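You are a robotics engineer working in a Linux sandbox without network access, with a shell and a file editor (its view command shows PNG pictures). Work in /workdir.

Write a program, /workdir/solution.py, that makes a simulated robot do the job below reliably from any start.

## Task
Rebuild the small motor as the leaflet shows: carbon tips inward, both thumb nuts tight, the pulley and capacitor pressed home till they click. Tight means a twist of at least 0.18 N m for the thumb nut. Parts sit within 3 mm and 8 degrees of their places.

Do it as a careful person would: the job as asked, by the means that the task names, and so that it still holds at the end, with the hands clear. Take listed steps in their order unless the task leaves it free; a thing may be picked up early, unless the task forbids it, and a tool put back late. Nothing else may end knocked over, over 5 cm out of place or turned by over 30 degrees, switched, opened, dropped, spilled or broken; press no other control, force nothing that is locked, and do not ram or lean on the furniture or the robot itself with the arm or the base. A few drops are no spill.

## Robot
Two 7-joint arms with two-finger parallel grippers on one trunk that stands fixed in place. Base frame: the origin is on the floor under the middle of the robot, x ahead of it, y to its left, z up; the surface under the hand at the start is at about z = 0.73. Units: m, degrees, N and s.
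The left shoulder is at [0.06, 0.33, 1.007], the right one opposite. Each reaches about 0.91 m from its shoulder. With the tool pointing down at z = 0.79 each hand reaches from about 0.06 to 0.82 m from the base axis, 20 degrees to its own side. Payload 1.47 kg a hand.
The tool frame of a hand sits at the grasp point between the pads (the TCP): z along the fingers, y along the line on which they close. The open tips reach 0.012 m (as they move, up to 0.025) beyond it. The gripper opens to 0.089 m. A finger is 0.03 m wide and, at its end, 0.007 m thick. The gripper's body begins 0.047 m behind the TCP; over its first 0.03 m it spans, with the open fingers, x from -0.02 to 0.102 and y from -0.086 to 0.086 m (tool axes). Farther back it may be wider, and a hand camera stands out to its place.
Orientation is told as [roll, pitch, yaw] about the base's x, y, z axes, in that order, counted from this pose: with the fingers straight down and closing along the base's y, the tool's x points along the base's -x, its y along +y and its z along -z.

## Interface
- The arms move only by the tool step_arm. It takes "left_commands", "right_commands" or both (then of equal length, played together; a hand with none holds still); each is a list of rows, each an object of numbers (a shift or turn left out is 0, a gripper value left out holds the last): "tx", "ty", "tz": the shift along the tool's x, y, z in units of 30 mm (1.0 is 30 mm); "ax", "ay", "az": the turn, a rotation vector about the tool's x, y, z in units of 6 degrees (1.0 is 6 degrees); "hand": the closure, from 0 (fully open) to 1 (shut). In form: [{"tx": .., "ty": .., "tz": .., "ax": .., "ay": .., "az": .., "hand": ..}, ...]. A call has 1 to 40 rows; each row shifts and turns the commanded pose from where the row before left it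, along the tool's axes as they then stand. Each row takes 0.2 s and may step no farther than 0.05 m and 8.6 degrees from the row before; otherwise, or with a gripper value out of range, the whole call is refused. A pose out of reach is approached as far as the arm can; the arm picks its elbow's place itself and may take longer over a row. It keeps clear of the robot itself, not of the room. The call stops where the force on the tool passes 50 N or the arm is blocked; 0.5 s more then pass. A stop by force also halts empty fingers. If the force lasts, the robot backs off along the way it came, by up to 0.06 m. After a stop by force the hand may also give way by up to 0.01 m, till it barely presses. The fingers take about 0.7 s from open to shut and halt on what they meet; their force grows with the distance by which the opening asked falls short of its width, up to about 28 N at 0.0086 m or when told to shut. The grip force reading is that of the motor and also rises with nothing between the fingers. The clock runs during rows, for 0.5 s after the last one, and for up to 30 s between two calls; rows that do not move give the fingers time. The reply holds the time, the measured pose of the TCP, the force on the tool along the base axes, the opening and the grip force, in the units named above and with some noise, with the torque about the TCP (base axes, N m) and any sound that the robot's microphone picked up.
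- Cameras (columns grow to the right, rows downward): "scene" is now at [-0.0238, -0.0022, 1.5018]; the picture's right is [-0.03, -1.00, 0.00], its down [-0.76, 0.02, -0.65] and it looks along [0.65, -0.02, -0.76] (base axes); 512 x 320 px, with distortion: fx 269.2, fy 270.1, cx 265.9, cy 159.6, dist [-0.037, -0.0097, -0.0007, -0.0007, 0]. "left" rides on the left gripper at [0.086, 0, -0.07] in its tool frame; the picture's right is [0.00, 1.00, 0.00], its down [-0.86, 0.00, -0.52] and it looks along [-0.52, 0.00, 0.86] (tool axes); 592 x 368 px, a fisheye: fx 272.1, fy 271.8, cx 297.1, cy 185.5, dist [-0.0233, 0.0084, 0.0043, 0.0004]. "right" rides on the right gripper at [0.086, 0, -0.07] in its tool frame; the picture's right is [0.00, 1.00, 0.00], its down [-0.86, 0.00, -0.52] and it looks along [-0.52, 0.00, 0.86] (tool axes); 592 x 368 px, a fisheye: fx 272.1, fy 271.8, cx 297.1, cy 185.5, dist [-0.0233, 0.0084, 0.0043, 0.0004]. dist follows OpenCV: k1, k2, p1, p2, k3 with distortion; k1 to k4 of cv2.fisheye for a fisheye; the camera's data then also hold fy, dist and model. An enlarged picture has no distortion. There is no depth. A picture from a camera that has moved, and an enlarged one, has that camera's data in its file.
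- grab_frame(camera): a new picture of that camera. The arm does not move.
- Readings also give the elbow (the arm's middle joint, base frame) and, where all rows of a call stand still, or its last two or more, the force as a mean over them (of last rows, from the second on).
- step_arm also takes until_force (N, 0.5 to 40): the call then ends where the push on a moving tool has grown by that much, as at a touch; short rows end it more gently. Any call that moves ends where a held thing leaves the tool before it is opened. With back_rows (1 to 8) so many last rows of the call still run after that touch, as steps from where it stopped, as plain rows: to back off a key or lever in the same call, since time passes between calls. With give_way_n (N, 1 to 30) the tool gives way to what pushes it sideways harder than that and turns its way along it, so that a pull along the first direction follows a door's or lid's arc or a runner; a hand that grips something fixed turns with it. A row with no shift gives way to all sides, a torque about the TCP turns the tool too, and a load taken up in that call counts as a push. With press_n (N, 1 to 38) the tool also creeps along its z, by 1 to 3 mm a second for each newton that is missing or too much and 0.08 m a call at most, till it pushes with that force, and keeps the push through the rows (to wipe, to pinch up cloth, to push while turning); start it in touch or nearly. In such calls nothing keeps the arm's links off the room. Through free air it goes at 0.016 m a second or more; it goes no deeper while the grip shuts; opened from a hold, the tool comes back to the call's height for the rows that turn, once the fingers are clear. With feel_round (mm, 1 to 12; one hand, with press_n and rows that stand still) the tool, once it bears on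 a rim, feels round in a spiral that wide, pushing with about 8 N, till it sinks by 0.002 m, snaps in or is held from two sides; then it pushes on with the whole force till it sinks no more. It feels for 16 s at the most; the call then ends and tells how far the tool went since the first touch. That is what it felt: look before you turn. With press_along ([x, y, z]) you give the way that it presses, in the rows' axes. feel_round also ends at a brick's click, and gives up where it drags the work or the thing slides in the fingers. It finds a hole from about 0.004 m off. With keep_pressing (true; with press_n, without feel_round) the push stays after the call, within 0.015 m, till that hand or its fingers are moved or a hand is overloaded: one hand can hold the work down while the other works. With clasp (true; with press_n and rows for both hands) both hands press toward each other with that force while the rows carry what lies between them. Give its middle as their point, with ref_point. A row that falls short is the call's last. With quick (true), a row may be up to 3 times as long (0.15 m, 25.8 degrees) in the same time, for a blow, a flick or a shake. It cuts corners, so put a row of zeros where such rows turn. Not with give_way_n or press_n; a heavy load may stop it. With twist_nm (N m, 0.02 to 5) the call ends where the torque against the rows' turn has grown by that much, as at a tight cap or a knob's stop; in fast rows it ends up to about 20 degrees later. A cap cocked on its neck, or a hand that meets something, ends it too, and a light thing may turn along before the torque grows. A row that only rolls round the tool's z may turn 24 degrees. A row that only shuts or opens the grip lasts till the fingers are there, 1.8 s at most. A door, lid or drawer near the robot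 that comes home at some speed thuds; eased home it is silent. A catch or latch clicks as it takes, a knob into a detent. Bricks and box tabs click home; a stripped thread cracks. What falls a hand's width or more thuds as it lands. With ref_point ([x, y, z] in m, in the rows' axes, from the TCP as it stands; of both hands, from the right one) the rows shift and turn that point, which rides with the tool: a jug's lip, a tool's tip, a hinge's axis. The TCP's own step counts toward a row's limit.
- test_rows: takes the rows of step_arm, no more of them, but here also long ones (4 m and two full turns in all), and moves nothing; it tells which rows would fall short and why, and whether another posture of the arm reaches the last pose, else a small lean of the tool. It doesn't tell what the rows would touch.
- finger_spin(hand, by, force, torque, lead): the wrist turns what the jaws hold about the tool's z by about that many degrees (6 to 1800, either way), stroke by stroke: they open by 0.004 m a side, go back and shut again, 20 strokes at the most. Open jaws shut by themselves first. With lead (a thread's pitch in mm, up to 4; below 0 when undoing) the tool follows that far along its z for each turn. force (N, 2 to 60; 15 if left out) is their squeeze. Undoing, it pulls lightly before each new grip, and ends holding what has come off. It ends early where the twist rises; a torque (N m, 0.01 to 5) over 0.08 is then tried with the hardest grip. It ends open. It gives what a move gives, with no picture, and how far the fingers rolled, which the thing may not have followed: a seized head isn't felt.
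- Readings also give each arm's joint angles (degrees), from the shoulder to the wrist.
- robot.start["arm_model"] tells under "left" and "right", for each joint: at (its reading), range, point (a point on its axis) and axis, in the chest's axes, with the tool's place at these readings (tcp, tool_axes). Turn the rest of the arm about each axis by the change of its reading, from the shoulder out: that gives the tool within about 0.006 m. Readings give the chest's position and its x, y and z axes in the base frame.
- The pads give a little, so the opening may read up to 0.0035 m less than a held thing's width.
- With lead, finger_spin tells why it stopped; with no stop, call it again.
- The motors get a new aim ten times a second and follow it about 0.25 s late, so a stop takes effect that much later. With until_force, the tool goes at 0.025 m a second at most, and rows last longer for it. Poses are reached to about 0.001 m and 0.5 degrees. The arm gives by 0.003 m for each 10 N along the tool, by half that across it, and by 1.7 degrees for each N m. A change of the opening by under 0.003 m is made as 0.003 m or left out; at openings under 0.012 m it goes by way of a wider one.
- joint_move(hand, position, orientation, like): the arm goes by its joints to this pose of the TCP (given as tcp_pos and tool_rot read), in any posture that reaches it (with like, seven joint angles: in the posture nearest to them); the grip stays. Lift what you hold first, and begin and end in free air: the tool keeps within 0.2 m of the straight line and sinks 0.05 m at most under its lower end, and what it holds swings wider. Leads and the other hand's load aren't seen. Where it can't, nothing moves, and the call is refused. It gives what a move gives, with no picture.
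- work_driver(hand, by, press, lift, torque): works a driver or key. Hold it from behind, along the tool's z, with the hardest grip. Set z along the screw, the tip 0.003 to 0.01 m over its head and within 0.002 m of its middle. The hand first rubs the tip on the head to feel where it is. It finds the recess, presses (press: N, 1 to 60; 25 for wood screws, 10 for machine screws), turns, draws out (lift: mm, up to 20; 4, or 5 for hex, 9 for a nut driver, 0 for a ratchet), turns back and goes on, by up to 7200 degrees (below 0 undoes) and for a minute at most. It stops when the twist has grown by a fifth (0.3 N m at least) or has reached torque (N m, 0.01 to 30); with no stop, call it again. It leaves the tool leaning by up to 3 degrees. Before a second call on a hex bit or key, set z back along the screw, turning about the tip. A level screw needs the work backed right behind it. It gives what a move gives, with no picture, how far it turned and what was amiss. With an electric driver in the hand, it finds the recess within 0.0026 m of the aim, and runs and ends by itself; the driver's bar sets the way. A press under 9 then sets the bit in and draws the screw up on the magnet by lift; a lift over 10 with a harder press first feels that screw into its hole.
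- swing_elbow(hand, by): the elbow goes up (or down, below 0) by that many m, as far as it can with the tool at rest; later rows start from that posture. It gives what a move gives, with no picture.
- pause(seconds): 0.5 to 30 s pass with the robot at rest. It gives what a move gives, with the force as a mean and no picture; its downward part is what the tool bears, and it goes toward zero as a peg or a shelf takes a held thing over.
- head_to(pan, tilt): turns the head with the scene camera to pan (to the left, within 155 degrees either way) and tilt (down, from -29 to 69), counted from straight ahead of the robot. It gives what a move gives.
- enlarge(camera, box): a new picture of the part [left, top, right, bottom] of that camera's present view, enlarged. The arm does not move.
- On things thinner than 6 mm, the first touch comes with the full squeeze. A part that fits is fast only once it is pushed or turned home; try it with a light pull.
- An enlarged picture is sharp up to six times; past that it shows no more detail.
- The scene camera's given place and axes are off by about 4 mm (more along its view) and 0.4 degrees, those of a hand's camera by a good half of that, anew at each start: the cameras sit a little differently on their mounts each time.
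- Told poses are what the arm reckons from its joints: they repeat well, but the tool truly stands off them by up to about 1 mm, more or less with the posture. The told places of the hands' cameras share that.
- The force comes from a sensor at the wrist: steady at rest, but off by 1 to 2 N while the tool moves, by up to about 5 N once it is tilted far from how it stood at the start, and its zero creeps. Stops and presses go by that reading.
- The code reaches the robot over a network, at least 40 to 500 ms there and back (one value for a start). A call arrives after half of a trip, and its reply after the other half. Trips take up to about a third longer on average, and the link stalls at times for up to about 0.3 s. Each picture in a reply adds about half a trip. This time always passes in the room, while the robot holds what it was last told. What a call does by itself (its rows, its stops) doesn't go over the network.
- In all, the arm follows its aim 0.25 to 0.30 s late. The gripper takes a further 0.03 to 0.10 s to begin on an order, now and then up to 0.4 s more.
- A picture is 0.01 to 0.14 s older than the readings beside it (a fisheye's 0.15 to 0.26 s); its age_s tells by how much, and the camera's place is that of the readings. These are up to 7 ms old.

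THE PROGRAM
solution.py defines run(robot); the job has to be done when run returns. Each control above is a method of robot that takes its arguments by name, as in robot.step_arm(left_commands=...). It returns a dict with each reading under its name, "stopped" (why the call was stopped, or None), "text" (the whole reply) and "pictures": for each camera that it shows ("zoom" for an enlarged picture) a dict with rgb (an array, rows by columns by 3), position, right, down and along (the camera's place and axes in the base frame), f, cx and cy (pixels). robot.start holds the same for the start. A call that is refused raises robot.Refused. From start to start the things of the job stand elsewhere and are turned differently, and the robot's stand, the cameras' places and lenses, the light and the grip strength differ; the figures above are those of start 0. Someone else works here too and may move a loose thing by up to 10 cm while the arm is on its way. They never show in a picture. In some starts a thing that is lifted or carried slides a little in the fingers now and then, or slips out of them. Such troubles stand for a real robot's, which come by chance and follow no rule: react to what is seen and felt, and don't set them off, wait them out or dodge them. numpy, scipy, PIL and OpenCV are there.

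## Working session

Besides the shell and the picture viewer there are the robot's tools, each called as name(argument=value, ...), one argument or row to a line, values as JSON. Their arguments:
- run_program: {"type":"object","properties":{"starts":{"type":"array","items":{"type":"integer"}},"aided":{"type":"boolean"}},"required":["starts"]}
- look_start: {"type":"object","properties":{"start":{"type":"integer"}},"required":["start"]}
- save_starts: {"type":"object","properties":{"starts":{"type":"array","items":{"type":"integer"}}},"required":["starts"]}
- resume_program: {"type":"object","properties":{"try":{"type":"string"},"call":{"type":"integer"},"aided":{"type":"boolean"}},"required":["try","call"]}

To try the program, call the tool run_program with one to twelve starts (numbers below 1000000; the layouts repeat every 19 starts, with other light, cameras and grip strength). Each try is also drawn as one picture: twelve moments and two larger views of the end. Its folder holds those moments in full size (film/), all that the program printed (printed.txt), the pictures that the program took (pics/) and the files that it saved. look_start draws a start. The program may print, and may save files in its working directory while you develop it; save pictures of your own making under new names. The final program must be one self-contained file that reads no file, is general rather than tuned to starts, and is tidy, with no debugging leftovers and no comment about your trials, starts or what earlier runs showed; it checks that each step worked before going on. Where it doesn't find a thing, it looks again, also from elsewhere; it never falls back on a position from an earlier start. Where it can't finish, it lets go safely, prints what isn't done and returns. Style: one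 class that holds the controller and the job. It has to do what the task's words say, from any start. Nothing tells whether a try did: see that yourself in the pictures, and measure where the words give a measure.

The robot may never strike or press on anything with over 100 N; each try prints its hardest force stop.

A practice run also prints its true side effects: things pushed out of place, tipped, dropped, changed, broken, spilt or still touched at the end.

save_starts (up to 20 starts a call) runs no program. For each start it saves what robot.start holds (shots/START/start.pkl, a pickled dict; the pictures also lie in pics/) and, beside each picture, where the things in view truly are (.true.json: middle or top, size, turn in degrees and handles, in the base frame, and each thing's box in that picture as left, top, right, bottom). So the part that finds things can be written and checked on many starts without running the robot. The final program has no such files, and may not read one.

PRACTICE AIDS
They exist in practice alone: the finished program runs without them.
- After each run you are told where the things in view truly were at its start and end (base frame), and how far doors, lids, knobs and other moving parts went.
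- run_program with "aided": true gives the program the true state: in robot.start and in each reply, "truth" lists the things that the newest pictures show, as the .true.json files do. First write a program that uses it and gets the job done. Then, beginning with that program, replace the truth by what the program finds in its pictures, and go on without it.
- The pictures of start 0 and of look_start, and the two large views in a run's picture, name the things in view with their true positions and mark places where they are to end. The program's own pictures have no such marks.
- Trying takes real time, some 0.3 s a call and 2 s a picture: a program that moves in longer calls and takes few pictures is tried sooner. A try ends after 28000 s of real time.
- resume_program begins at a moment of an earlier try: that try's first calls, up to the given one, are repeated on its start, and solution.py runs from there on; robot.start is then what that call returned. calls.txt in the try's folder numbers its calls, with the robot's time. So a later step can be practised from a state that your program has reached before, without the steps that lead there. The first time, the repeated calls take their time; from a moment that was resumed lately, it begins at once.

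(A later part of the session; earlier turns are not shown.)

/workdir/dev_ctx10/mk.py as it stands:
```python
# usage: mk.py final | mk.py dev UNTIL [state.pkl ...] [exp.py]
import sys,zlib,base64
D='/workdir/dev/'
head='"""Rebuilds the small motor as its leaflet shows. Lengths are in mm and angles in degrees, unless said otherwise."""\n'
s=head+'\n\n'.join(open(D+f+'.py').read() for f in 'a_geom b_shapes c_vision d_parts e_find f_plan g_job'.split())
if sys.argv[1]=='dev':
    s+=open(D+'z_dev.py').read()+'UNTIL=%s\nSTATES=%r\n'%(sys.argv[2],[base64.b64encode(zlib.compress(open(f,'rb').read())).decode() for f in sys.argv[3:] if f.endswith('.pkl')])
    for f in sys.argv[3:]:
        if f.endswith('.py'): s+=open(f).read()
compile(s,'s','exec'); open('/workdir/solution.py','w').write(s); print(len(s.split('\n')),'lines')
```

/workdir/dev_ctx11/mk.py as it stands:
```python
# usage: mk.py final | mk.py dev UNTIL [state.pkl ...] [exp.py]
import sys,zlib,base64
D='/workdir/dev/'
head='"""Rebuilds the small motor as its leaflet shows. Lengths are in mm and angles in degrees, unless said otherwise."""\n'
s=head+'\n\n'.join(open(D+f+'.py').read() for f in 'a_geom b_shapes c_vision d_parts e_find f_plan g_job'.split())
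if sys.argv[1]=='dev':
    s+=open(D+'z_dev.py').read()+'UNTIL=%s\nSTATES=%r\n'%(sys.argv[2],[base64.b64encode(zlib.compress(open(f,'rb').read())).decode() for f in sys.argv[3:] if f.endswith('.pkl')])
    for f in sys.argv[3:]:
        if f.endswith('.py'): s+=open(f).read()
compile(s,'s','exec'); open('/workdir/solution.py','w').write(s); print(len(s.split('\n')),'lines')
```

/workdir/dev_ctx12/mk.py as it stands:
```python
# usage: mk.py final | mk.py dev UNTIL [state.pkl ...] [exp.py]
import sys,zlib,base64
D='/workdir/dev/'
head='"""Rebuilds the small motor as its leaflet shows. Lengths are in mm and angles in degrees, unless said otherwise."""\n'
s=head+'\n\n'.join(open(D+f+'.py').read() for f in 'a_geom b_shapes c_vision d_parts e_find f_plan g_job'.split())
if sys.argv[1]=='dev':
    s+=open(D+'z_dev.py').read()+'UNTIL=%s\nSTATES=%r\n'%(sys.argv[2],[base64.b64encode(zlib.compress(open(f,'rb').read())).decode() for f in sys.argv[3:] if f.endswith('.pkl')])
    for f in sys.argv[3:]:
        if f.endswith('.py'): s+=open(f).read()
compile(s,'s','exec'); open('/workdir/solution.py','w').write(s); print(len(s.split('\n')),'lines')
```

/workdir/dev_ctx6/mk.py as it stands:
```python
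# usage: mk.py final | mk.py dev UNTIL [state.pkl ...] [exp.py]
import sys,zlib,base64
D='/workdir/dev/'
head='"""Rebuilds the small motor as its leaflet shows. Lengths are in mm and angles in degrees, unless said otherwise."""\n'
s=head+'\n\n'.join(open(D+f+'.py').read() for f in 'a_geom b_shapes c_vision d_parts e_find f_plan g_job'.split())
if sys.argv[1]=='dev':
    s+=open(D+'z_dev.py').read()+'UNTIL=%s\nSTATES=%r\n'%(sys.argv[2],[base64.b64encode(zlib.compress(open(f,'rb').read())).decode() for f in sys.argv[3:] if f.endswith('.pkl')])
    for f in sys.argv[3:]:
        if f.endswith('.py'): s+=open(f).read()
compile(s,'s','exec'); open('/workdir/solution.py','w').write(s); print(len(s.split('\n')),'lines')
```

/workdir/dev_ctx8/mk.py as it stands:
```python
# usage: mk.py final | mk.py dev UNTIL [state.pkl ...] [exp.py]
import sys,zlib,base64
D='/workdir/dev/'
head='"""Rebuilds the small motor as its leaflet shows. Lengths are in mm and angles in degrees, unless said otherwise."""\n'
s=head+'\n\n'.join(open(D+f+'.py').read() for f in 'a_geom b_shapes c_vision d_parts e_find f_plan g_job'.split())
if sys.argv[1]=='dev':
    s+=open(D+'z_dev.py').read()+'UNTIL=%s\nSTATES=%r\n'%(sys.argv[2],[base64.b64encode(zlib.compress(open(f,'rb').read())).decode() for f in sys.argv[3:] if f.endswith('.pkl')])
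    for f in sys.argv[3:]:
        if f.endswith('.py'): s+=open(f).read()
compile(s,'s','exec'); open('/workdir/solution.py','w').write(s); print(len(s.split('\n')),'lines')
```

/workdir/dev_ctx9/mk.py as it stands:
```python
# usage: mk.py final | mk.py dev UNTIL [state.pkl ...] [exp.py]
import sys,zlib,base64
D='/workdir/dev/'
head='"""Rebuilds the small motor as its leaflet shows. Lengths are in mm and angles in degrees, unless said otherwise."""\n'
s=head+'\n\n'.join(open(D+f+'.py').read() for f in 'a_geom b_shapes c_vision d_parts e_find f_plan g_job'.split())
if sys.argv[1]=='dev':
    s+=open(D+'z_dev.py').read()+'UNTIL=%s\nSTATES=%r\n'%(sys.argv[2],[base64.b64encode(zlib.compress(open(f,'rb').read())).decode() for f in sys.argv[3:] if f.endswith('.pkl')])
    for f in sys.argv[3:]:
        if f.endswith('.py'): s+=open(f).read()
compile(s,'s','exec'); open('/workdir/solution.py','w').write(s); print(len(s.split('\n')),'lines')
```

View /tmp/ends.png

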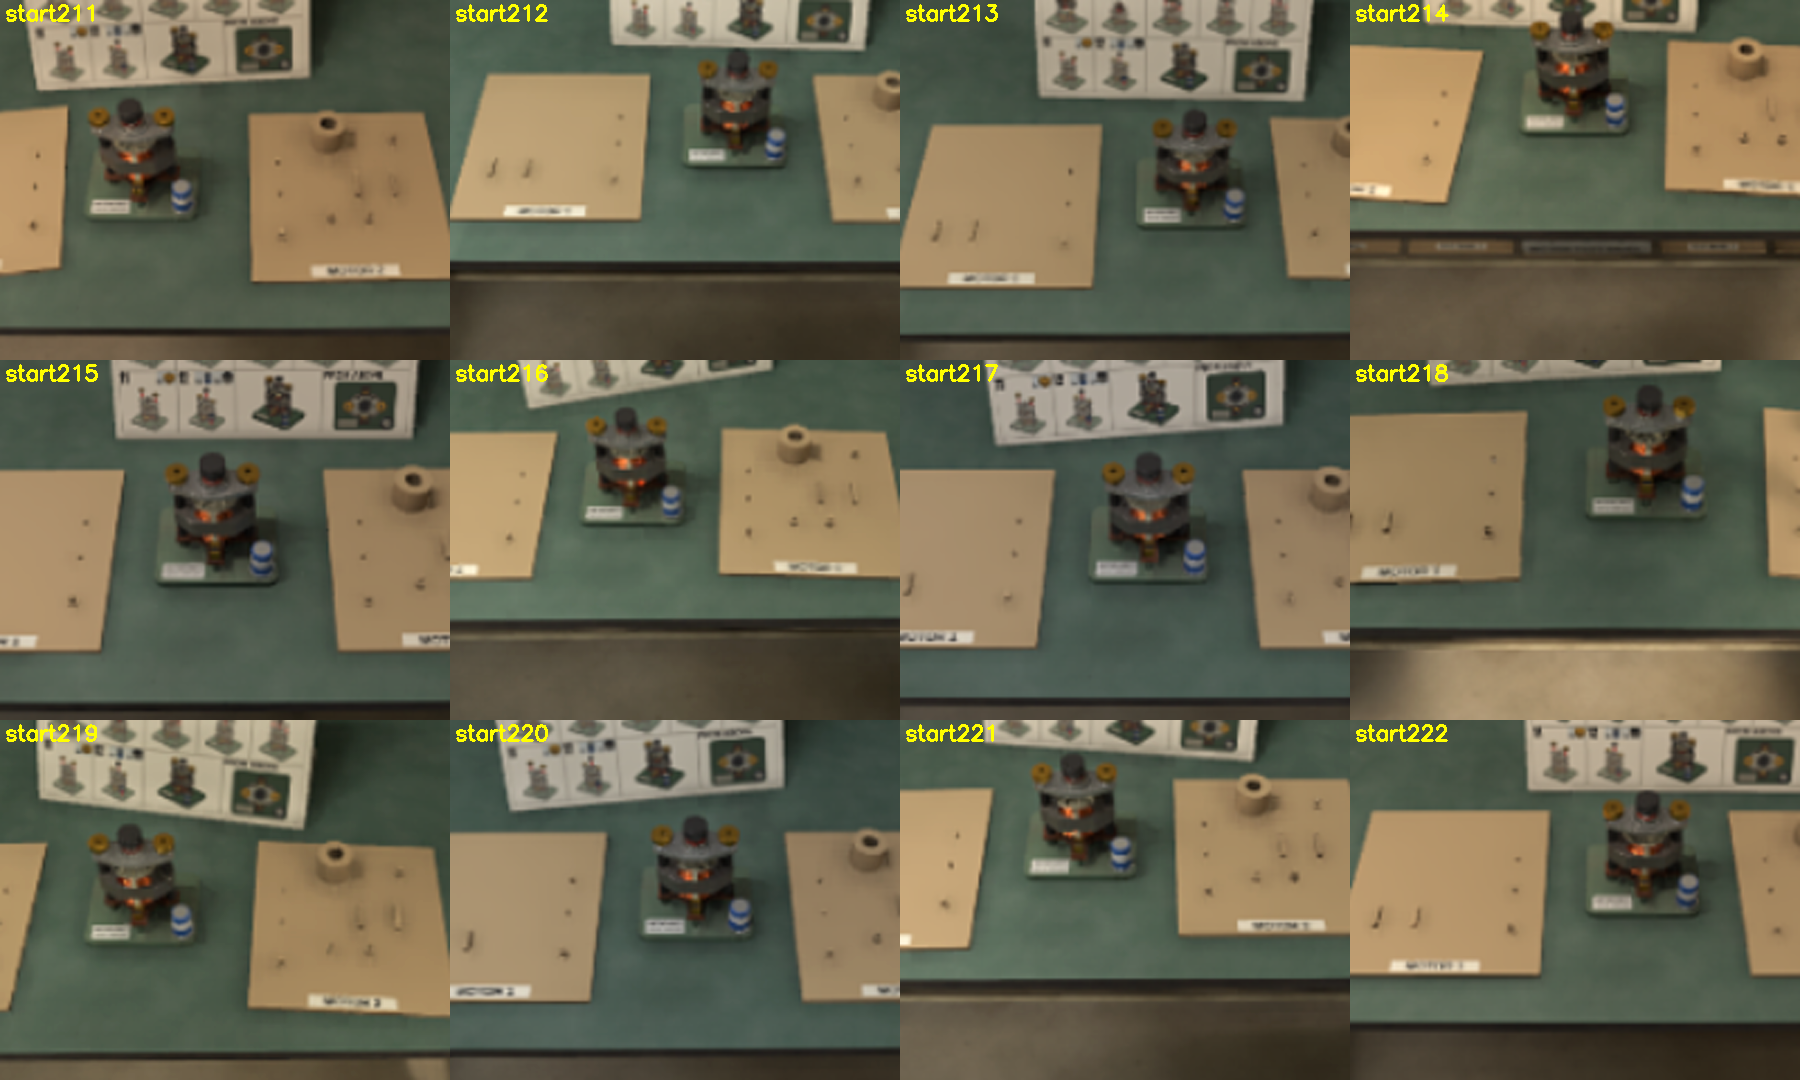

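```bash
cd /workdir && grep -an -B12 -A12 'base is not' runs/039_start212/log.txt | cut -c1-230; echo; grep -an -B12 -A12 'base is not' runs/039_start216/log.txt | cut -c1-230
```

```text
998-[468 1556]   step_a r 31  [660.6 -54.9 918.8] F [ 0.8  1.5 -0.6] M [-0.13 -0.03 -0.23] w28.0 
999-[468 1556]      off [-0.6 -0.4  1. ] [ 0.1 -0.3 -0.1]
1000-[469 1556]   view right [110.   0. 478. 368.] register
1001-[469 1556]     fit fit_base base sup0.04 sc0.02 [654.7 -48.6 744. ] z[-0. -0.  1.] yaw-90.6 d [-0.8  0.2 -0. ] [ 0.  -0.  -0.2]
1002-[469 1556]     fit fit_base base sup0.06 sc0.03 [657.1 -49.1 744. ] z[0. 0. 1.] yaw-90.4 d [-0.4 -0.3  0. ] [ 0. -0. -0.]
1003-[469 1556]     fit fit_base base sup0.02 sc0.01 [654.2 -48.7 744. ] z[0. 0. 1.] yaw-90.3 d [0.6 0.1 0. ] [ 0.  -0.   0.1]
1004-[469 1556]     fit fit_base base sup0.01 sc0.01 [655.5 -46.8 744. ] z[-0.  0.  1.] yaw-90.4 d [-0.1 -0.  -0. ] [ 0. -0. -0.]
1005-[469 1556]     fit fit_base base sup0.05 sc0.03 [654.8 -50.4 744. ] z[-0. -0.  1.] yaw-90.6 d [-0.7  0.3 -0. ] [ 0.  -0.  -0.2]
1006-[470 1556]   view right [112.   0. 480. 368.] register
1007-[470 1556]     fit fit_base base sup0.24 sc0.13 [634.7 -23.2 744. ] z[ 0. -0.  1.] yaw-48.8 d [-0.1 -0.1 -0.1] [ 0.1  0.  -0.4]
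1008-[470 1556]     fit fit_base base sup0.21 sc0.15 [644.  -32.4 744.1] z[0. 0. 1.] yaw-135.5 d [1.3 0.3 0.1] [ 0.  -0.  -0.1]
1009-[470 1556]     fit fit_base base sup0.16 sc0.12 [638.2 -30.7 743.9] z[0. 0. 1.] yaw-111.3 d [ 0.3 -0.8 -0.2] [ 0.  -0.   0.1]
1010:[470 1556] !!!! SETBACK the base is not where it was
1011-[471 1561]   step_a r 8  [ 643.2 -121.6  918.3] F [ 0.8  1.2 -0.4] M [-0.09 -0.01 -0.2 ] w28.0 
1012-[472 1561]   view right [221.   0. 589. 368.] register
1013-[472 1561]     fit fit_base base sup0.24 sc0.14 [655.8 -49.6 744. ] z[-0. -0.  1.] yaw-91.1 d [ 0.3 -0.8  0. ] [ 0.  -0.  -0.7]
1014-[472 1561]     fit fit_base base sup0.25 sc0.15 [656.4 -50.5 744. ] z[ 0. -0.  1.] yaw-90.0 d [-1.1 -1.7 -0.1] [ 0.  -0.   0.4]
1015-[472 1561]     fit fit_base base sup0.31 sc0.19 [653.6 -49.6 744.1] z[-0.  0.  1.] yaw-90.4 d [ 0.1 -0.8  0.1] [ 0. -0. -0.]
1016-[472 1561]     fit fit_base base sup0.23 sc0.18 [655.2 -45.3 743.8] z[-0.    -0.001  1.   ] yaw-89.8 d [-0.3  1.5 -0.2] [ 0.1 -0.   0.5]
1017-[472 1561]     fit fit_base base sup0.28 sc0.17 [654.8 -50.3 744. ] z[0. 0. 1.] yaw-89.8 d [-0.7  0.5 -0. ] [ 0.  -0.   0.6]
1018-[473 1561]   view right [112.   0. 480. 368.] register
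1019-[473 1561]     fit fit_base base sup0.16 sc0.12 [646.2 -52.9 744. ] z[-0.  0.  1.] yaw-84.4 d [-0.1 -0.9 -0.1] [ 0.  -0.  -0.1]
1020-[473 1561]     fit fit_base base sup0.11 sc0.09 [643.5 -54.2 744. ] z[0. 0. 1.] yaw-66.3 d [ 0.5 -0.1 -0. ] [0.  0.  0.1]
1021-[473 1561]     fit fit_base base sup0.19 sc0.13 [642.2 -53.  743.9] z[-0.  0.  1.] yaw-105.4 d [-0.5  0.3 -0.1] [ 0.  -0.  -0.1]
1022-[474 1561]   view right [237. 178. 358. 299.] close_up

466-[212 610]   step_a r 6  [643.2  92.4 959.3] F [-1.1  1.6  1.7] M [-0.18  0.14 -0.3 ] w14.4 
467-[212 610]      off [ 1.6 -0.5 -0.8] [-0.   0.   0.1]
468-[213 610]   view right [211. 201. 378. 368.] register
469-[213 610]     fit fit_base base sup0.00 sc0.00 [656.5 100.9 744.2] z[ 0.    -0.001  1.   ] yaw-89.8 d [0. 0. 0.] [0. 0. 0.]
470-[213 610]     fit fit_base base sup0.00 sc0.00 [658.5 100.9 744.2] z[ 0.    -0.001  1.   ] yaw-89.8 d [0. 0. 0.] [0. 0. 0.]
471-[213 610]     fit fit_base base sup0.00 sc0.00 [654.5 100.9 744.2] z[ 0.    -0.001  1.   ] yaw-89.8 d [0. 0. 0.] [0. 0. 0.]
472-[213 610]     fit fit_base base sup0.00 sc0.00 [656.5 102.9 744.2] z[ 0.    -0.001  1.   ] yaw-89.8 d [0. 0. 0.] [0. 0. 0.]
473-[213 610]     fit fit_base base sup0.00 sc0.00 [656.5  98.9 744.2] z[ 0.    -0.001  1.   ] yaw-89.8 d [0. 0. 0.] [0. 0. 0.]
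474-[214 610]   view right [131.  20. 479. 368.] register
475-[214 610]     fit fit_base base sup0.19 sc0.14 [666.1  78.  744. ] z[ 0. -0.  1.] yaw-134.8 d [ 0.9  0.8 -0. ] [-0.   0.   0.1]
476-[214 610]     fit fit_base base sup0.06 sc0.03 [758.8 114.5 744.1] z[0. 0. 1.] yaw-116.9 d [ 1.2 -0.3 -0. ] [-0. -0. -0.]
477-[214 610]     fit fit_base base sup0.35 sc0.38 [672.  107.6 744. ] z[-0.  0.  1.] yaw-98.9 d [-0.   0.7 -0.1] [-0. -0. -0.]
478:[214 610] !!!! SETBACK the base is not where it was
479-[214 610] ==== STEP 7 rotor call 214 recover
480-[215 617]   step_a r 21  [ 331.1 -580.5 1010.4] F [-0.9  1.   0.7] M [-0.15 -0.14 -0.01] w14.4 [ -14   10  -33  100 -174  -72  174]
481-[215 617]      off [ 1.1 -0.5  0.4] [-0.1 -0.1  0.1]
482-[216 622]   joint_ r 0 {'position': [0.33, -0.58, 1.01], 'orientation': [0.0, 0.0, 137.1920170675185], 'like': [-42.807982932481515, -20.92921469878611, 0.0, 129.91585831802774, 0.0, 71.01335638075835, -0.0]} [ 329.5 -580.2 10
483-[217 622]   view scene [ 62.  89. 238. 199.] recover
484-[218 622]   view scene [150.  89. 326. 199.] recover
485-[219 622]   view scene [237.  89. 413. 199.] recover
486-[219 622] PARTS 4s
487-[220 634]   step_a l 22  [546.8 -81.8 927.5] F [ 1.3 -0.3  0.6] M [0.07 0.2  0.02] w62.7 
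488-[221 634]   view left [ 31. 103. 188. 260.] register
489-[221 634]     fit fit_base base sup0.35 sc0.75 [656.4  99.9 744. ] z[-0. -0.  1.] yaw-90.3 d [-0.1 -1.  -0.3] [-0.  -0.  -0.5]
490-[221 634]     fit fit_base base sup0.32 sc0.66 [659.   99.9 743.9] z[ 0.001 -0.     1.   ] yaw-90.3 d [ 0.5 -1.  -0.3] [-0.   0.  -0.5]
```

```bash
cd /workdir && python dev/mk.py final && cp solution.py /tmp/final1.py && sed -n 1,560p solution.py
```

```text
2237 lines
"""Rebuilds the small motor as its leaflet shows. Lengths are in mm and angles in degrees, unless said otherwise."""
import contextlib
import functools
import itertools
from types import SimpleNamespace

import cv2
import numpy as np
from scipy import ndimage, optimize
from scipy.spatial.transform import Rotation

X, Y, Z = np.eye(3)
FINGERS_DOWN = np.diag([-1.0, 1.0, -1.0])


# ---------------------------------------------------------------- geometry

def norm(v):
    return np.linalg.norm(v, axis=-1)


def unit(v):
    v = np.asarray(v, float)
    return v / np.maximum(norm(v), 1e-12)[..., None]


def turn(axis, degrees):
    return Rotation.from_rotvec(unit(axis) * degrees, degrees=True).as_matrix()


def rotvec(R):
    return Rotation.from_matrix(R).as_rotvec(degrees=True)


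def angle_between(a, b):
    return np.degrees(np.arccos(np.clip(np.sum(unit(a) * unit(b), -1), -1, 1)))


def pose(position=(0, 0, 0), R=None):
    T = np.eye(4)
    T[:3, 3] = position
    if R is not None:
        T[:3, :3] = R
    return T


def inverse(T):
    return pose(-T[:3, :3].T @ T[:3, 3], T[:3, :3].T)


def carry(T, points):
    return np.asarray(points, float) @ T[:3, :3].T + T[:3, 3]


def shifted(T, by):
    return pose(T[:3, 3] + by, T[:3, :3])


def nudged(T, step):
    """T shifted by step[:3] (mm) and turned about its origin by step[3:] (radians)."""
    return pose(T[:3, 3] + step[:3], Rotation.from_rotvec(step[3:]).as_matrix() @ T[:3, :3])


def difference(T, T0):
    """The step that nudges T0 to T."""
    return np.r_[T[:3, 3] - T0[:3, 3], np.radians(rotvec(T[:3, :3] @ T0[:3, :3].T))]


def aligning(a, b):
    """The least rotation that takes direction a to direction b."""
    axis = np.cross(unit(a), unit(b))
    if norm(axis) < 1e-9:
        axis = np.cross(a, X if abs(a[0]) < 0.9 else Y)
    return turn(axis, angle_between(a, b))


def tool_frame(yaw, lean):
    """Fingers down, then leant towards the camera's side by lean, then turned by yaw."""
    return turn(Z, yaw) @ turn(Y, lean) @ FINGERS_DOWN


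# ---------------------------------------------------------------- shapes
# A shape is a list of features: convex solids, edges that show in pictures, and painted surface points.

# Each paint's mean and spread of log(red / green), log(blue / green) and log brightness, counted from the table's.
COLOURS = {
    "green": ((0.00, 0.00, -0.20), (0.06, 0.06, 0.50)), "wood": ((0.35, -0.16, 0.25), (0.05, 0.055, 0.45)),
    "paper": ((0.22, 0.00, 0.70), (0.07, 0.10, 0.35)),
    "black": ((0.22, 0.02, -0.95), (0.11, 0.11, 0.35)), "grey": ((0.21, 0.06, 0.25), (0.05, 0.06, 0.35)),
    "steel": ((0.22, 0.03, 0.25), (0.07, 0.08, 0.50)), "brass": ((0.47, -0.78, -0.05), (0.12, 0.26, 0.55)),
    "copper": ((0.85, -0.47, -0.20), (0.17, 0.20, 0.55)), "red": ((0.80, 0.00, 0.00), (0.17, 0.08, 0.45)),
    "brown": ((0.58, -0.12, -0.15), (0.07, 0.08, 0.45)), "blue": ((-0.20, 0.65, 0.00), (0.22, 0.24, 0.60)),
    "cream": ((0.235, -0.07, 0.35), (0.035, 0.05, 0.35)), "iron": ((0.26, -0.03, -0.25), (0.07, 0.08, 0.35)),
}
PAINTS = list(COLOURS)
NO_SOLIDS = np.zeros((0, 18, 4))


def circle_points(r, at=(0, 0), n=16, start=0.0, end=360.0):
    a = np.radians(start + (end - start) * (np.arange(n) + 0.5) / n)
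    return np.c_[np.cos(a), np.sin(a)] * r + at


def rectangle(x0, x1, y0, y1):
    return np.array([[x0, y0], [x1, y0], [x1, y1], [x0, y1]], float)


def quartered(corners):
    """The outline of which these corners are the first quadrant."""
    q = np.array(corners, float)
    return np.vstack([q, q[::-1] * [-1, 1], -q, q[::-1] * [1, -1]])


def at_height(points, z):
    return np.c_[points, np.full(len(points), float(z))]


def line(p, q):
    p, q = np.array(p, float), np.array(q, float)
    n = int(np.clip(norm(q - p) / 1.7 + 0.37, 2, 16))
    return [("edge", p + (q - p) * ((np.arange(n) + 0.7) / (n + 0.4))[:, None], np.tile(unit(q - p), (n, 1)))]


def rim(r, z, at=(0, 0), start=0.0, end=360.0):
    n = int(np.clip(r * 3.7, 14, 56) * (end - start) / 360 + 1.37)
    ring = circle_points(1.0, n=n, start=start, end=end)
    return [("edge", at_height(ring * r + at, z), at_height(ring[:, ::-1] * [-1, 1], 0))]


def contour(polygon, z):
    return sum((line([*p, z], [*q, z]) for p, q in zip(polygon, np.roll(polygon, -1, 0))), [])


def uprights(corners, z0, z1):
    return sum((line([*p, z0], [*p, z1]) for p in corners), [])


def flanks(r, z0, z1, at=(0, 0)):
    """The two outlines of a cylinder, which depend on where it is seen from."""
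    return [("flank", np.array([*at, r, z0, z1], float))]


def solid(polygon, z0, z1, paint=None, lid=None):
    return [("solid", np.array(polygon, float), z0, z1, paint, lid or paint)]


def patch(points, z, paint, normal=1):
    return [("patch", at_height(points, z), np.tile(Z * normal, (len(points), 1)), paint)]


def block(polygon, z0, z1, paint):
    return solid(polygon, z0, z1, paint) + contour(polygon, z0) + contour(polygon, z1) + uprights(polygon, z0, z1)


def cylinder(r, z0, z1, paint, at=(0, 0), lid=None, bevel=0.0):
    body = solid(circle_points(r - bevel, at, 16 if r > 8 else 8), z0, z1, paint, lid)
    return body + rim(r - bevel, z0, at) + rim(r - bevel, z1, at) + flanks(r, z0, z1, at)


def prism_planes(polygon, z0, z1):
    """Outward normals and offsets of a convex prism, repeated up to 18 planes."""
    middle = polygon.mean(0)
    side = np.roll(polygon, -1, 0) - polygon
    normals = unit(side[:, ::-1] * [1, -1])
    normals *= np.sign(np.sum(normals * (polygon - middle), 1))[:, None]
    planes = np.vstack([np.c_[normals, np.zeros(len(side)), np.sum(normals * polygon, 1)], [0, 0, 1, z1], [0, 0, -1, -z0]])
    return planes[np.arange(18) % len(planes)]


def prism_skin(polygon, z0, z1, step):
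    """Points on a convex prism, their normals, and whether they lie on its upper face."""
    planes = prism_planes(polygon, z0, z1)
    points, normals = [], []
    heights = np.linspace(z0, z1, int((z1 - z0) / step + 0.99) + 1)
    for p, q, plane in zip(polygon, np.roll(polygon, -1, 0), planes):
        n = int(norm(q - p) / step + 0.99)
        for z in heights:
            points.append(at_height(p + (q - p) * (np.arange(n) / n)[:, None], z))
            normals.append(np.tile(plane[:3], (n, 1)))
    low, high = polygon.min(0), polygon.max(0)
    grid = np.array(list(itertools.product(*(np.arange(a + step / 2, b, step) for a, b in zip(low, high))))).reshape(-1, 2)
    grid = grid[(grid @ planes[:len(polygon), :2].T - planes[:len(polygon), 3]).max(1) < -0.5]
    for z, sign in ((z0, -1), (z1, 1)):
        points.append(at_height(grid, z))
        normals.append(np.tile(Z * sign, (len(grid), 1)))
    return np.vstack(points), np.vstack(normals)


def depth_in(planes, points):
    """How deep each point lies in each solid; below zero it is outside by at least that much."""
    return -(points @ planes[..., :3].reshape(-1, 3).T - planes[..., 3].ravel()).reshape(len(points), -1, 18).max(2)


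def planes_at(T, planes):
    normals = planes[..., :3] @ T[:3, :3].T
    return np.concatenate([normals, (planes[..., 3] + normals @ T[:3, 3])[..., None]], -1)


def hidden(points, eye, planes, slack=0.2):
    """Whether the line from each point to the eye passes through one of the solids."""
    if not len(planes) or not len(points):
        return np.zeros(len(points), bool)
    flat = planes.reshape(-1, 4).astype(np.float32)
    start = points.astype(np.float32) @ flat[:, :3].T - flat[:, 3] + slack
    rate = eye.astype(np.float32) @ flat[:, :3].T - flat[:, 3] + slack - start
    rate[np.abs(rate) < 1e-6] = 1e-6
    crossing = -start / rate
    shape = (len(points), len(planes), 18)
    enters = np.where(rate < 0, crossing, 0).reshape(shape).max(2)
    leaves = np.where(rate > 0, crossing, 1).reshape(shape).min(2)
    return (enters < leaves).any(1)


def build(features, step=3.0, mark=None, rests=(), perches=()):
    of = lambda kind: [f[1:] for f in features if f[0] == kind]
    planes = np.array([prism_planes(*s[:3]) for s in of("solid")])
    skin, painted = [], [(p, n, np.full(len(p), PAINTS.index(paint))) for p, n, paint in of("patch")]
    for polygon, z0, z1, paint, lid in of("solid"):
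        points, normals = prism_skin(polygon, z0, z1, step)
        outside = depth_in(planes, points + 0.3 * normals).max(1) < 0
        skin.append(points[outside])
        upper = normals[:, 2] > 0.5
        inner = (normals[:, 2] != 0) | ((points[:, 2] > z0) & (points[:, 2] < z1))
        for mask, colour in ((~upper, paint), (upper, lid)):
            if colour in PAINTS:
                keep = mask & outside & inner
                painted.append((points[keep], normals[keep], np.full(keep.sum(), PAINTS.index(colour))))
    skin = np.vstack(skin)
    middle = (skin.min(0) + skin.max(0)) / 2
    stack = lambda rows, k, width: np.concatenate([r[k] for r in rows]) if rows else np.zeros((0, width))
    return SimpleNamespace(
        planes=planes, corners=[np.vstack([at_height(s[0], s[1]), at_height(s[0], s[2])]) for s in of("solid")],
        skin=skin, middle=middle, radius=norm(skin - middle).max(),
        edges=stack(of("edge"), 0, 3), tangents=stack(of("edge"), 1, 3), flanks=[f[0] for f in of("flank")],
        spots=stack(painted, 0, 3), spot_normals=stack(painted, 1, 3), paints=stack(painted, 2, 0), mark=mark,
        usual=list(rests), rests=[*rests, *perches])


def outline(shape, eye):
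    """Edge points and their tangents, with the cylinders' flanks as they show from the eye (shape's frame)."""
    points, tangents = [shape.edges], [shape.tangents]
    for x, y, r, z0, z1 in shape.flanks:
        towards = eye[:2] - (x, y)
        spread = np.arccos(min(r / max(norm(towards), 1e-6), 1.0))
        for a in np.arctan2(towards[1], towards[0]) + np.array([-spread, spread]):
            foot = x + r * np.cos(a), y + r * np.sin(a)
            _, along, direction = line([*foot, z0], [*foot, z1])[0]
            points.append(along)
            tangents.append(direction)
    return np.vstack(points), np.vstack(tangents)


# ---------------------------------------------------------------- pictures

def told_pose(picture):
    axes = Rotation.from_matrix(np.c_[picture["right"], picture["down"], picture["along"]]).as_matrix()
    return pose(np.array(picture["position"]) * 1000, axes)


def read_view(picture, mount, cast):
    """A pinhole view; mount is the correction to the camera's told place, cast the tone in which it mostly shows the table."""
    told, rgb = told_pose(picture), np.asarray(picture["rgb"], np.float32)
    return SimpleNamespace(told=told, T=told @ mount, f=picture["f"], centre=np.array([picture["cx"], picture["cy"]]),
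                           rgb=rgb, tint=table_tint(rgb, cast), cache={}, fingers=NO_SOLIDS, blockers=NO_SOLIDS)


def tones(rgb):
    level = np.log(np.maximum(rgb, 0) + 6)
    return np.stack([level[..., 0] - level[..., 1], level[..., 2] - level[..., 1], level.mean(-1)], -1)


def lit_tones(rgb):
    found = tones(cv2.resize(np.asarray(rgb, np.float32), (96, 96), interpolation=cv2.INTER_AREA)).reshape(-1, 3)
    return found[found[:, 2] > 3.7]


def colour_cast(rgb):
    """The tone of the table in a wide picture, in which it is the greenest thing of any size."""
    found = lit_tones(rgb)
    green = found[(found[:, :2].max(1) < 0.05) & (found[:, :2].sum(1) < -0.2)]
    if len(green) < 100:
        return np.array([-0.16, -0.17, 4.55])
    return np.median(green[green[:, 0] < np.percentile(green[:, 0], 15) + 0.1], 0)


def table_tint(rgb, cast):
    """The tone that the table has in this picture, judged by the table itself or else by a board."""
    found = lit_tones(rgb) - cast
    green = found[(found[:, 0] < 0.1) & (found[:, 1] < 0.22)]
    wood = found - (0.335, -0.14, 0.47)
    chosen = green if len(green) > 400 else wood[norm(wood[:, :2]) < 0.13]
    if len(chosen) < 100:
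        return cast
    return cast + np.median(chosen[chosen[:, 2] >= np.percentile(chosen[:, 2], 20)], 0)


def cropped(view, point, half, grain):
    """The part of the view within half (mm) of the point, at grain mm a pixel."""
    pixel, depth = project(view, point)
    zoom, size = depth / (view.f * grain), 2 * int(half / grain) + 1
    shift = (size - 1) / 2 - zoom * pixel
    source = blurred(view, 0.4 / zoom) if zoom < 0.7 else view.rgb
    rgb = cv2.warpAffine(source, np.c_[np.eye(2) * zoom, shift], (size, size), flags=cv2.INTER_CUBIC, borderMode=cv2.BORDER_REPLICATE)
    return SimpleNamespace(**{**vars(view), "f": view.f * zoom, "centre": view.centre * zoom + shift, "rgb": rgb, "cache": {}})


def project(view, points):
    """Pixels and depths of points."""
    local = (np.asarray(points, float) - view.T[:3, 3]) @ view.T[:3, :3]
    depth = np.maximum(local[..., 2], 1e-3)
    return view.centre + view.f * local[..., :2] / depth[..., None], depth


def ray(view, pixels):
    flat = (np.asarray(pixels, float) - view.centre) / view.f
    return unit(np.concatenate([flat, np.ones(flat.shape[:-1] + (1,))], -1) @ view.T[:3, :3].T)


def raw_pixel(lens, T, point):
    """Where the point shows in the unenlarged picture of a camera at T."""
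    local = carry(inverse(T), point)
    angle = np.radians(angle_between(local, Z))
    spread = angle if "fish" in lens.get("model", "") else np.tan(min(angle, 1.2))
    return np.array([lens["cx"], lens["cy"]]) + lens["f"] * spread * (1 + lens["dist"][0] * spread ** 2) * unit(local[:2])


def on_level(view, pixels, z):
    rays = ray(view, pixels)
    return view.T[:3, 3] + rays * ((z - view.T[2, 3]) / np.minimum(rays[..., 2:], -1e-3))


def in_frame(view, pixels, border=2):
    height, width = view.rgb.shape[:2]
    return (pixels >= border).all(-1) & (pixels < (width - 1 - border, height - 1 - border)).all(-1)


def blurred(view, sigma):
    sigma = 0.7 * 1.5 ** max(0, round(np.log(sigma / 0.7) / np.log(1.5)))
    if sigma not in view.cache:
        view.cache[sigma] = cv2.GaussianBlur(view.rgb, (0, 0), sigma)
    return view.cache[sigma]


def sample(image, pixels):
    flat = pixels.reshape(len(pixels), -1, 2).astype(np.float32)
    values = cv2.remap(image, flat, None, cv2.INTER_LINEAR, borderMode=cv2.BORDER_REPLICATE)
    return values.reshape(pixels.shape[:-1] + image.shape[2:])


def image_normals(view, points, tangents):
    """Unit normals of the edges in the picture, and how little each edge is foreshortened."""
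    pixels, depth = project(view, points)
    along = project(view, points + 0.1 * tangents)[0] - pixels
    return unit(along[:, ::-1] * [1, -1]), norm(along) * depth / (0.1 * view.f)


def seen_edges(shape, T, view, most=1000):
    """The shape's edge points and tangents (own frame), and which of them the view should show."""
    eye = carry(inverse(T), view.T[:3, 3])
    points, tangents = (thinned(values, most) for values in outline(shape, eye))
    world = carry(T, points)
    shown = in_frame(view, project(view, world)[0]) & (image_normals(view, world, tangents @ T[:3, :3].T)[1] > 0.25)
    shown[shown] = ~hidden(points[shown], eye, shape.planes)
    shown[shown] = ~hidden(world[shown], view.T[:3, 3], view.blockers)
    return points, tangents, shown


def find_edges(view, pixels, normals, reach):
    """For each pixel, the offset along its normal to the best edge within reach, and that edge's strength (0 to 1)."""
    step = max(0.7, reach / 7)
    offsets = step * np.arange(-int(reach / step) - 2, int(reach / step) + 3)
    along = normals[:, ::-1] * [1, -1]
    lines = pixels[:, None, None] + offsets[:, None, None] * normals[:, None, None]
    strips = sample(blurred(view, step), lines + step * np.array([-3, -1.5, 0, 1.5, 3])[:, None] * along[:, None, None])
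    profile = strips.mean(2)
    slope = norm(profile[:, 2:] - profile[:, :-2])
    unevenness = norm(strips[:, 1:-1, 3:].mean(2) - strips[:, 1:-1, :2].mean(2))
    contrast = np.maximum(slope - 0.3 * unevenness, 0) / (norm(profile[:, 1:-1]) + 60)
    peak = (slope[:, 1:-1] > slope[:, :-2]) & (slope[:, 1:-1] >= slope[:, 2:])
    strength = peak * np.clip((contrast[:, 1:-1] - 0.015) / 0.06, 0, 1)
    merit = strength * contrast[:, 1:-1] ** 0.35 * np.exp(-1.5 * (offsets[2:-2] / reach) ** 2)
    best, rows = merit.argmax(1), np.arange(len(pixels))
    before, top, after = (slope[rows, best + k] for k in range(3))
    fraction = np.clip(0.5 * (after - before) / np.maximum(2 * top - before - after, 1e-6), -0.5, 0.5)
    return offsets[2:-2][best] + fraction * step, strength[rows, best]


def pixel_rates(view, world, normals, origin):
    """How far each edge pixel moves along its normal for a shift (mm) or a turn about origin (radians)."""
    pixels, depth = project(view, world)
    flat = (pixels - view.centre) / view.f
    by_shift = (np.c_[normals, -np.sum(normals * flat, 1)] * (view.f / depth)[:, None]) @ view.T[:3, :3].T
    return np.c_[by_shift, np.cross(world - origin, by_shift)]


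def belief(shift, tilt, spin=None):
    """The information of a pose known to within these spreads (mm, degrees)."""
    spreads = np.r_[np.broadcast_to(shift, 3), np.radians([tilt, tilt, tilt if spin is None else spin])]
    return np.diag(spreads ** -2.0)


def belief_about(frame, T, shift, turns):
    """The information of the pose T, given spreads along and about the axes of another frame, at that frame's origin."""
    back = frame[:3, :3].T
    rates = np.block([[back, back @ np.cross(np.eye(3), T[:3, 3] - frame[:3, 3])], [np.zeros((3, 3)), back]])
    return rates.T @ np.diag(np.r_[shift, np.radians(turns)] ** -2.0) @ rates


def fit_pose(shape, T, views, reaches=(3.0, 1.5, 0.8, 0.5), prior=None, anchor=None):
    """Pull the shape's edges onto those in the views; reaches are the search widths (mm), round by round."""
    prior = belief(10, 20) if prior is None else prior
    anchor = T if anchor is None else anchor
    information, support = prior, []
    for reach in reaches:
        seen = [(view, *seen_edges(shape, T, view)) for view in views]
        for _ in range(3):
            rates, offsets, weights, widths, support = [], [], [], [], []
            for view, points, tangents, shown in seen:
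                if shown.sum() < 8:
                    support.append(0.0)
                    continue
                world = carry(T, points[shown])
                pixels, depth = project(view, world)
                normals = image_normals(view, world, tangents[shown] @ T[:3, :3].T)[0]
                scale = view.f / np.median(depth)
                width = max(2.2, reach * scale)
                offset, strength = find_edges(view, pixels, normals, width)
                support.append(np.mean(np.minimum(2 * strength, 1) * (np.abs(offset) < max(1.1, 0.35 * scale))))
                rates.append(pixel_rates(view, world, normals, T[:3, 3]))
                offsets.append(offset)
                weights.append(strength * min(1.0, 60 / shown.sum()))
                widths.append(np.full(len(offset), width))
            if not rates:
                return SimpleNamespace(T=T, support=0.0, supports=support, information=prior)
            J, r, w, width = np.vstack(rates), *(np.concatenate(a) for a in (offsets, weights, widths))
            step = np.zeros(6)
            for _ in range(3):
                robust = w / (1 + ((r - J @ step) / (0.3 * width)) ** 2) ** 2 / (0.25 * width) ** 2
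                information = J.T @ (J * robust[:, None]) + prior
                step = np.linalg.solve(information, J.T @ (robust * r) - prior @ difference(T, anchor))
            T = nudged(T, step)
    return SimpleNamespace(T=T, support=float(np.mean(support)), supports=support, information=information)


def loosened(information, spread):
    """The information left once a further error, given as a covariance, is allowed for."""
    return np.linalg.inv(np.linalg.inv(information) + spread)


def merged(T, information, other, other_information):
    """The pose that best suits two estimates, and its information."""
    total = information + other_information
    return nudged(T, np.linalg.solve(total, other_information @ difference(other, T))), total


def surprise(T, information, other, other_information):
    """By how many spreads two estimates differ."""
    step = difference(other, T)
    return np.sqrt(step @ loosened(information, np.linalg.inv(other_information)) @ step)


def calibrate(sightings, priors):
    """A camera's mount correction and the poses of fixed things, from sightings (name, view, fit) and priors (pose, information)."""
    names = list(priors)
    whiteners = [np.linalg.cholesky(loosened(fit.information, np.linalg.inv(belief(0.25, 0.08)))).T for _, _, fit in sightings]

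    def unpack(x):
        return nudged(np.eye(4), x[0]), {name: nudged(priors[name][0], step) for name, step in zip(names, x[1:])}

    def misfit(x):
        x = x.reshape(-1, 6)
        mount, poses = unpack(x)
        errors = [W @ difference(view.told @ mount @ inverse(view.T) @ fit.T, poses[name])
                  for (name, view, fit), W in zip(sightings, whiteners)]
        errors += [np.sqrt(priors[name][1]) @ step for name, step in zip(names, x[1:])]
        return np.concatenate(errors + [np.sqrt(belief(3.5, 0.35)) @ x[0]])

    scale = np.tile([1, 1, 1, 0.003, 0.003, 0.003], len(names) + 1)
    return unpack(optimize.least_squares(misfit, 0 * scale, loss="soft_l1", x_scale=scale).x.reshape(-1, 6))


# ---------------------------------------------------------------- the things of the job
# Each part has its origin in the middle of its underside and z up, as it sits in the motor.
# The base and the boards have theirs in the middle of the upper face, x to the right and y to the back.

STUDS = ((-40, 0), (40, 0))
STUD_TOP = 124.6
TABLE = 730.0
BASE_TOP = TABLE + 14
CLIP = (56, -42)


def base_features():
    f = solid(quartered([(74.45, 52), (67, 59.5)]), -12, 0) + contour(rectangle(-65.05, -14.95, -53.9, -31.75), 0)
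    f += patch(circle_points(8, (-55, -43), 6), 0, "paper") + patch(circle_points(8, (-25, -43), 6), 0, "paper")
    for z, s in itertools.product((0, -11.7), (1, -1)):
        f += line((-62, s * 59.5, z), (62, s * 59.5, z)) + line((s * 74.45, -47, z), (s * 74.45, 47, z))
    for k, (a, b) in enumerate(((1, 1), (-1, 1), (-1, -1), (1, -1))):
        f += rim(12.3, 0, (a * 62.15, b * 47.2), 90 * k, 90 * k + 90)
    f += cylinder(15.4, 0, 6, None, CLIP) + rim(12.75, 6, CLIP) + cylinder(20.7, 0, 4, None) + rim(15.45, 4)
    for stud, post in zip(STUDS, ((0, 41), (0, -41))):
        f += cylinder(7.95, 0, 15.8, None, stud) + cylinder(4.9, 0, 15.8, None, post)
        f += solid(circle_points(3, stud, 8), 16, STUD_TOP - 0.5) + rim(3, 107, stud) + rim(1.9, STUD_TOP, stud)
        f += flanks(3, 16, 60, stud) + flanks(3, 60, 107, stud) + flanks(3, 107, STUD_TOP - 1, stud)
    return f


def board_features(side):
    """A board with its pegs and rails; side is 1 for the left one and -1 for the right one."""
    f = solid(rectangle(-130, 130, -140, 140), -9, 0, "wood") + contour(rectangle(-55, 55, -134, -118), 0)
    for s, a in itertools.product((1, -1), (-1, 0)):
        f += line((130 * a, 140 * s, 0), (130 * a + 130, 140 * s, 0)) + line((130 * s, 140 * a, 0), (130 * s, 140 * a + 140, 0))
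    pegs = [(90 * side, 45, 2.5, 10), (90 * side, -10, 2.5, 10), (90 * side, -75, 7, 3), (90 * side, -75, 4.5, 12)]
    rails = [(-89, -55), (-41, -55)]
    if side < 0:
        pegs += [(-20, 87, 23, 38), (80, 87, 7, 4), (80, 87, 4.5, 11)]
        pegs += [(x, -50, r, h) for x in (-20, 30) for r, h in ((5.5, 8), (2.5, 16))]
        rails = [(16, 7), (68, 7)]
    for x, y, r, h in pegs:
        f += solid(circle_points(r, (x, y), 8), 0, h)
    for x, y in rails:
        f += solid(rectangle(x - 3, x + 3, y - 20, y + 20), 0, 8)
    return f


def leaflet_features():
    """A leaning card on its stand, with x to the back, y up and z along its width."""
    f = solid([(0, 0), (126, 270), (200, 0)], -210, 210, "paper")
    for a, b in itertools.pairwise((-210, -70, 70, 210)):
        f += line((0, 1, a), (0, 1, b)) + line((125, 269, a), (125, 269, b))
    for z, a in itertools.product((-210, 210), (0, 0.5)):
        f += line((125 * a, 269 * a, z), (125 * (a + 0.5), 269 * (a + 0.5), z))
    return f


def bearing_features():
    f = cylinder(14.97, 0.1, 8.9, "steel", lid="none", bevel=0.1)
    for z, normal in ((0.1, -1), (8.9, 1)):
        f += rim(12.44, z) + rim(7.73, z) + rim(5.17, z) + patch(circle_points(10.1), z, "red", normal)
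    return f


def plate_features():
    cross = quartered([(50, 11), (22, 11), (11, 22), (11, 46.05)])
    f = contour(cross, 0.1) + contour(cross, 4.9) + rim(12.45, 4.9) + rim(12.45, 0.1)
    for s, stud in zip((1, -1), STUDS):
        f += solid(rectangle(s * 12, s * 50, -11, 11), 0, 5, "brown") + solid(rectangle(-11, 11, s * 12, s * 46.05), 0, 5, "brown")
        f += solid([(s * 22, 11), (s * 11, 22), (s * 9, 9)], 0, 5) + solid([(s * 22, -11), (s * 11, -22), (s * 9, -9)], 0, 5)
        f += solid(rectangle(-9.3, 9.3, s * 15.2, s * 45.42), 5, 8.86, "brown") + rim(3.4, 4.9, stud) + rim(3.4, 0.1, stud)
        f += contour(rectangle(-9.39, 9.39, s * 15.24, s * 45.42), 8.86) + contour(rectangle(-7.4, 7.4, s * 16.9, s * 43.65), 8.86)
    return f


def holder_features():
    """The carbon tip points along +y."""
    f = block(rectangle(-5.92, 5.92, -11.8, 11.8), 0.2, 14.65, "brass") + block(rectangle(-3.54, 3.54, 12.2, 18.56), 6.68, 12.3, "black")
    return f + solid(rectangle(-5.05, 5.05, -10.75, -5.05), 15, 16.8, "black") + contour(rectangle(-5.05, 5.05, -10.75, -5.05), 16.8)


def sleeve_features():
```

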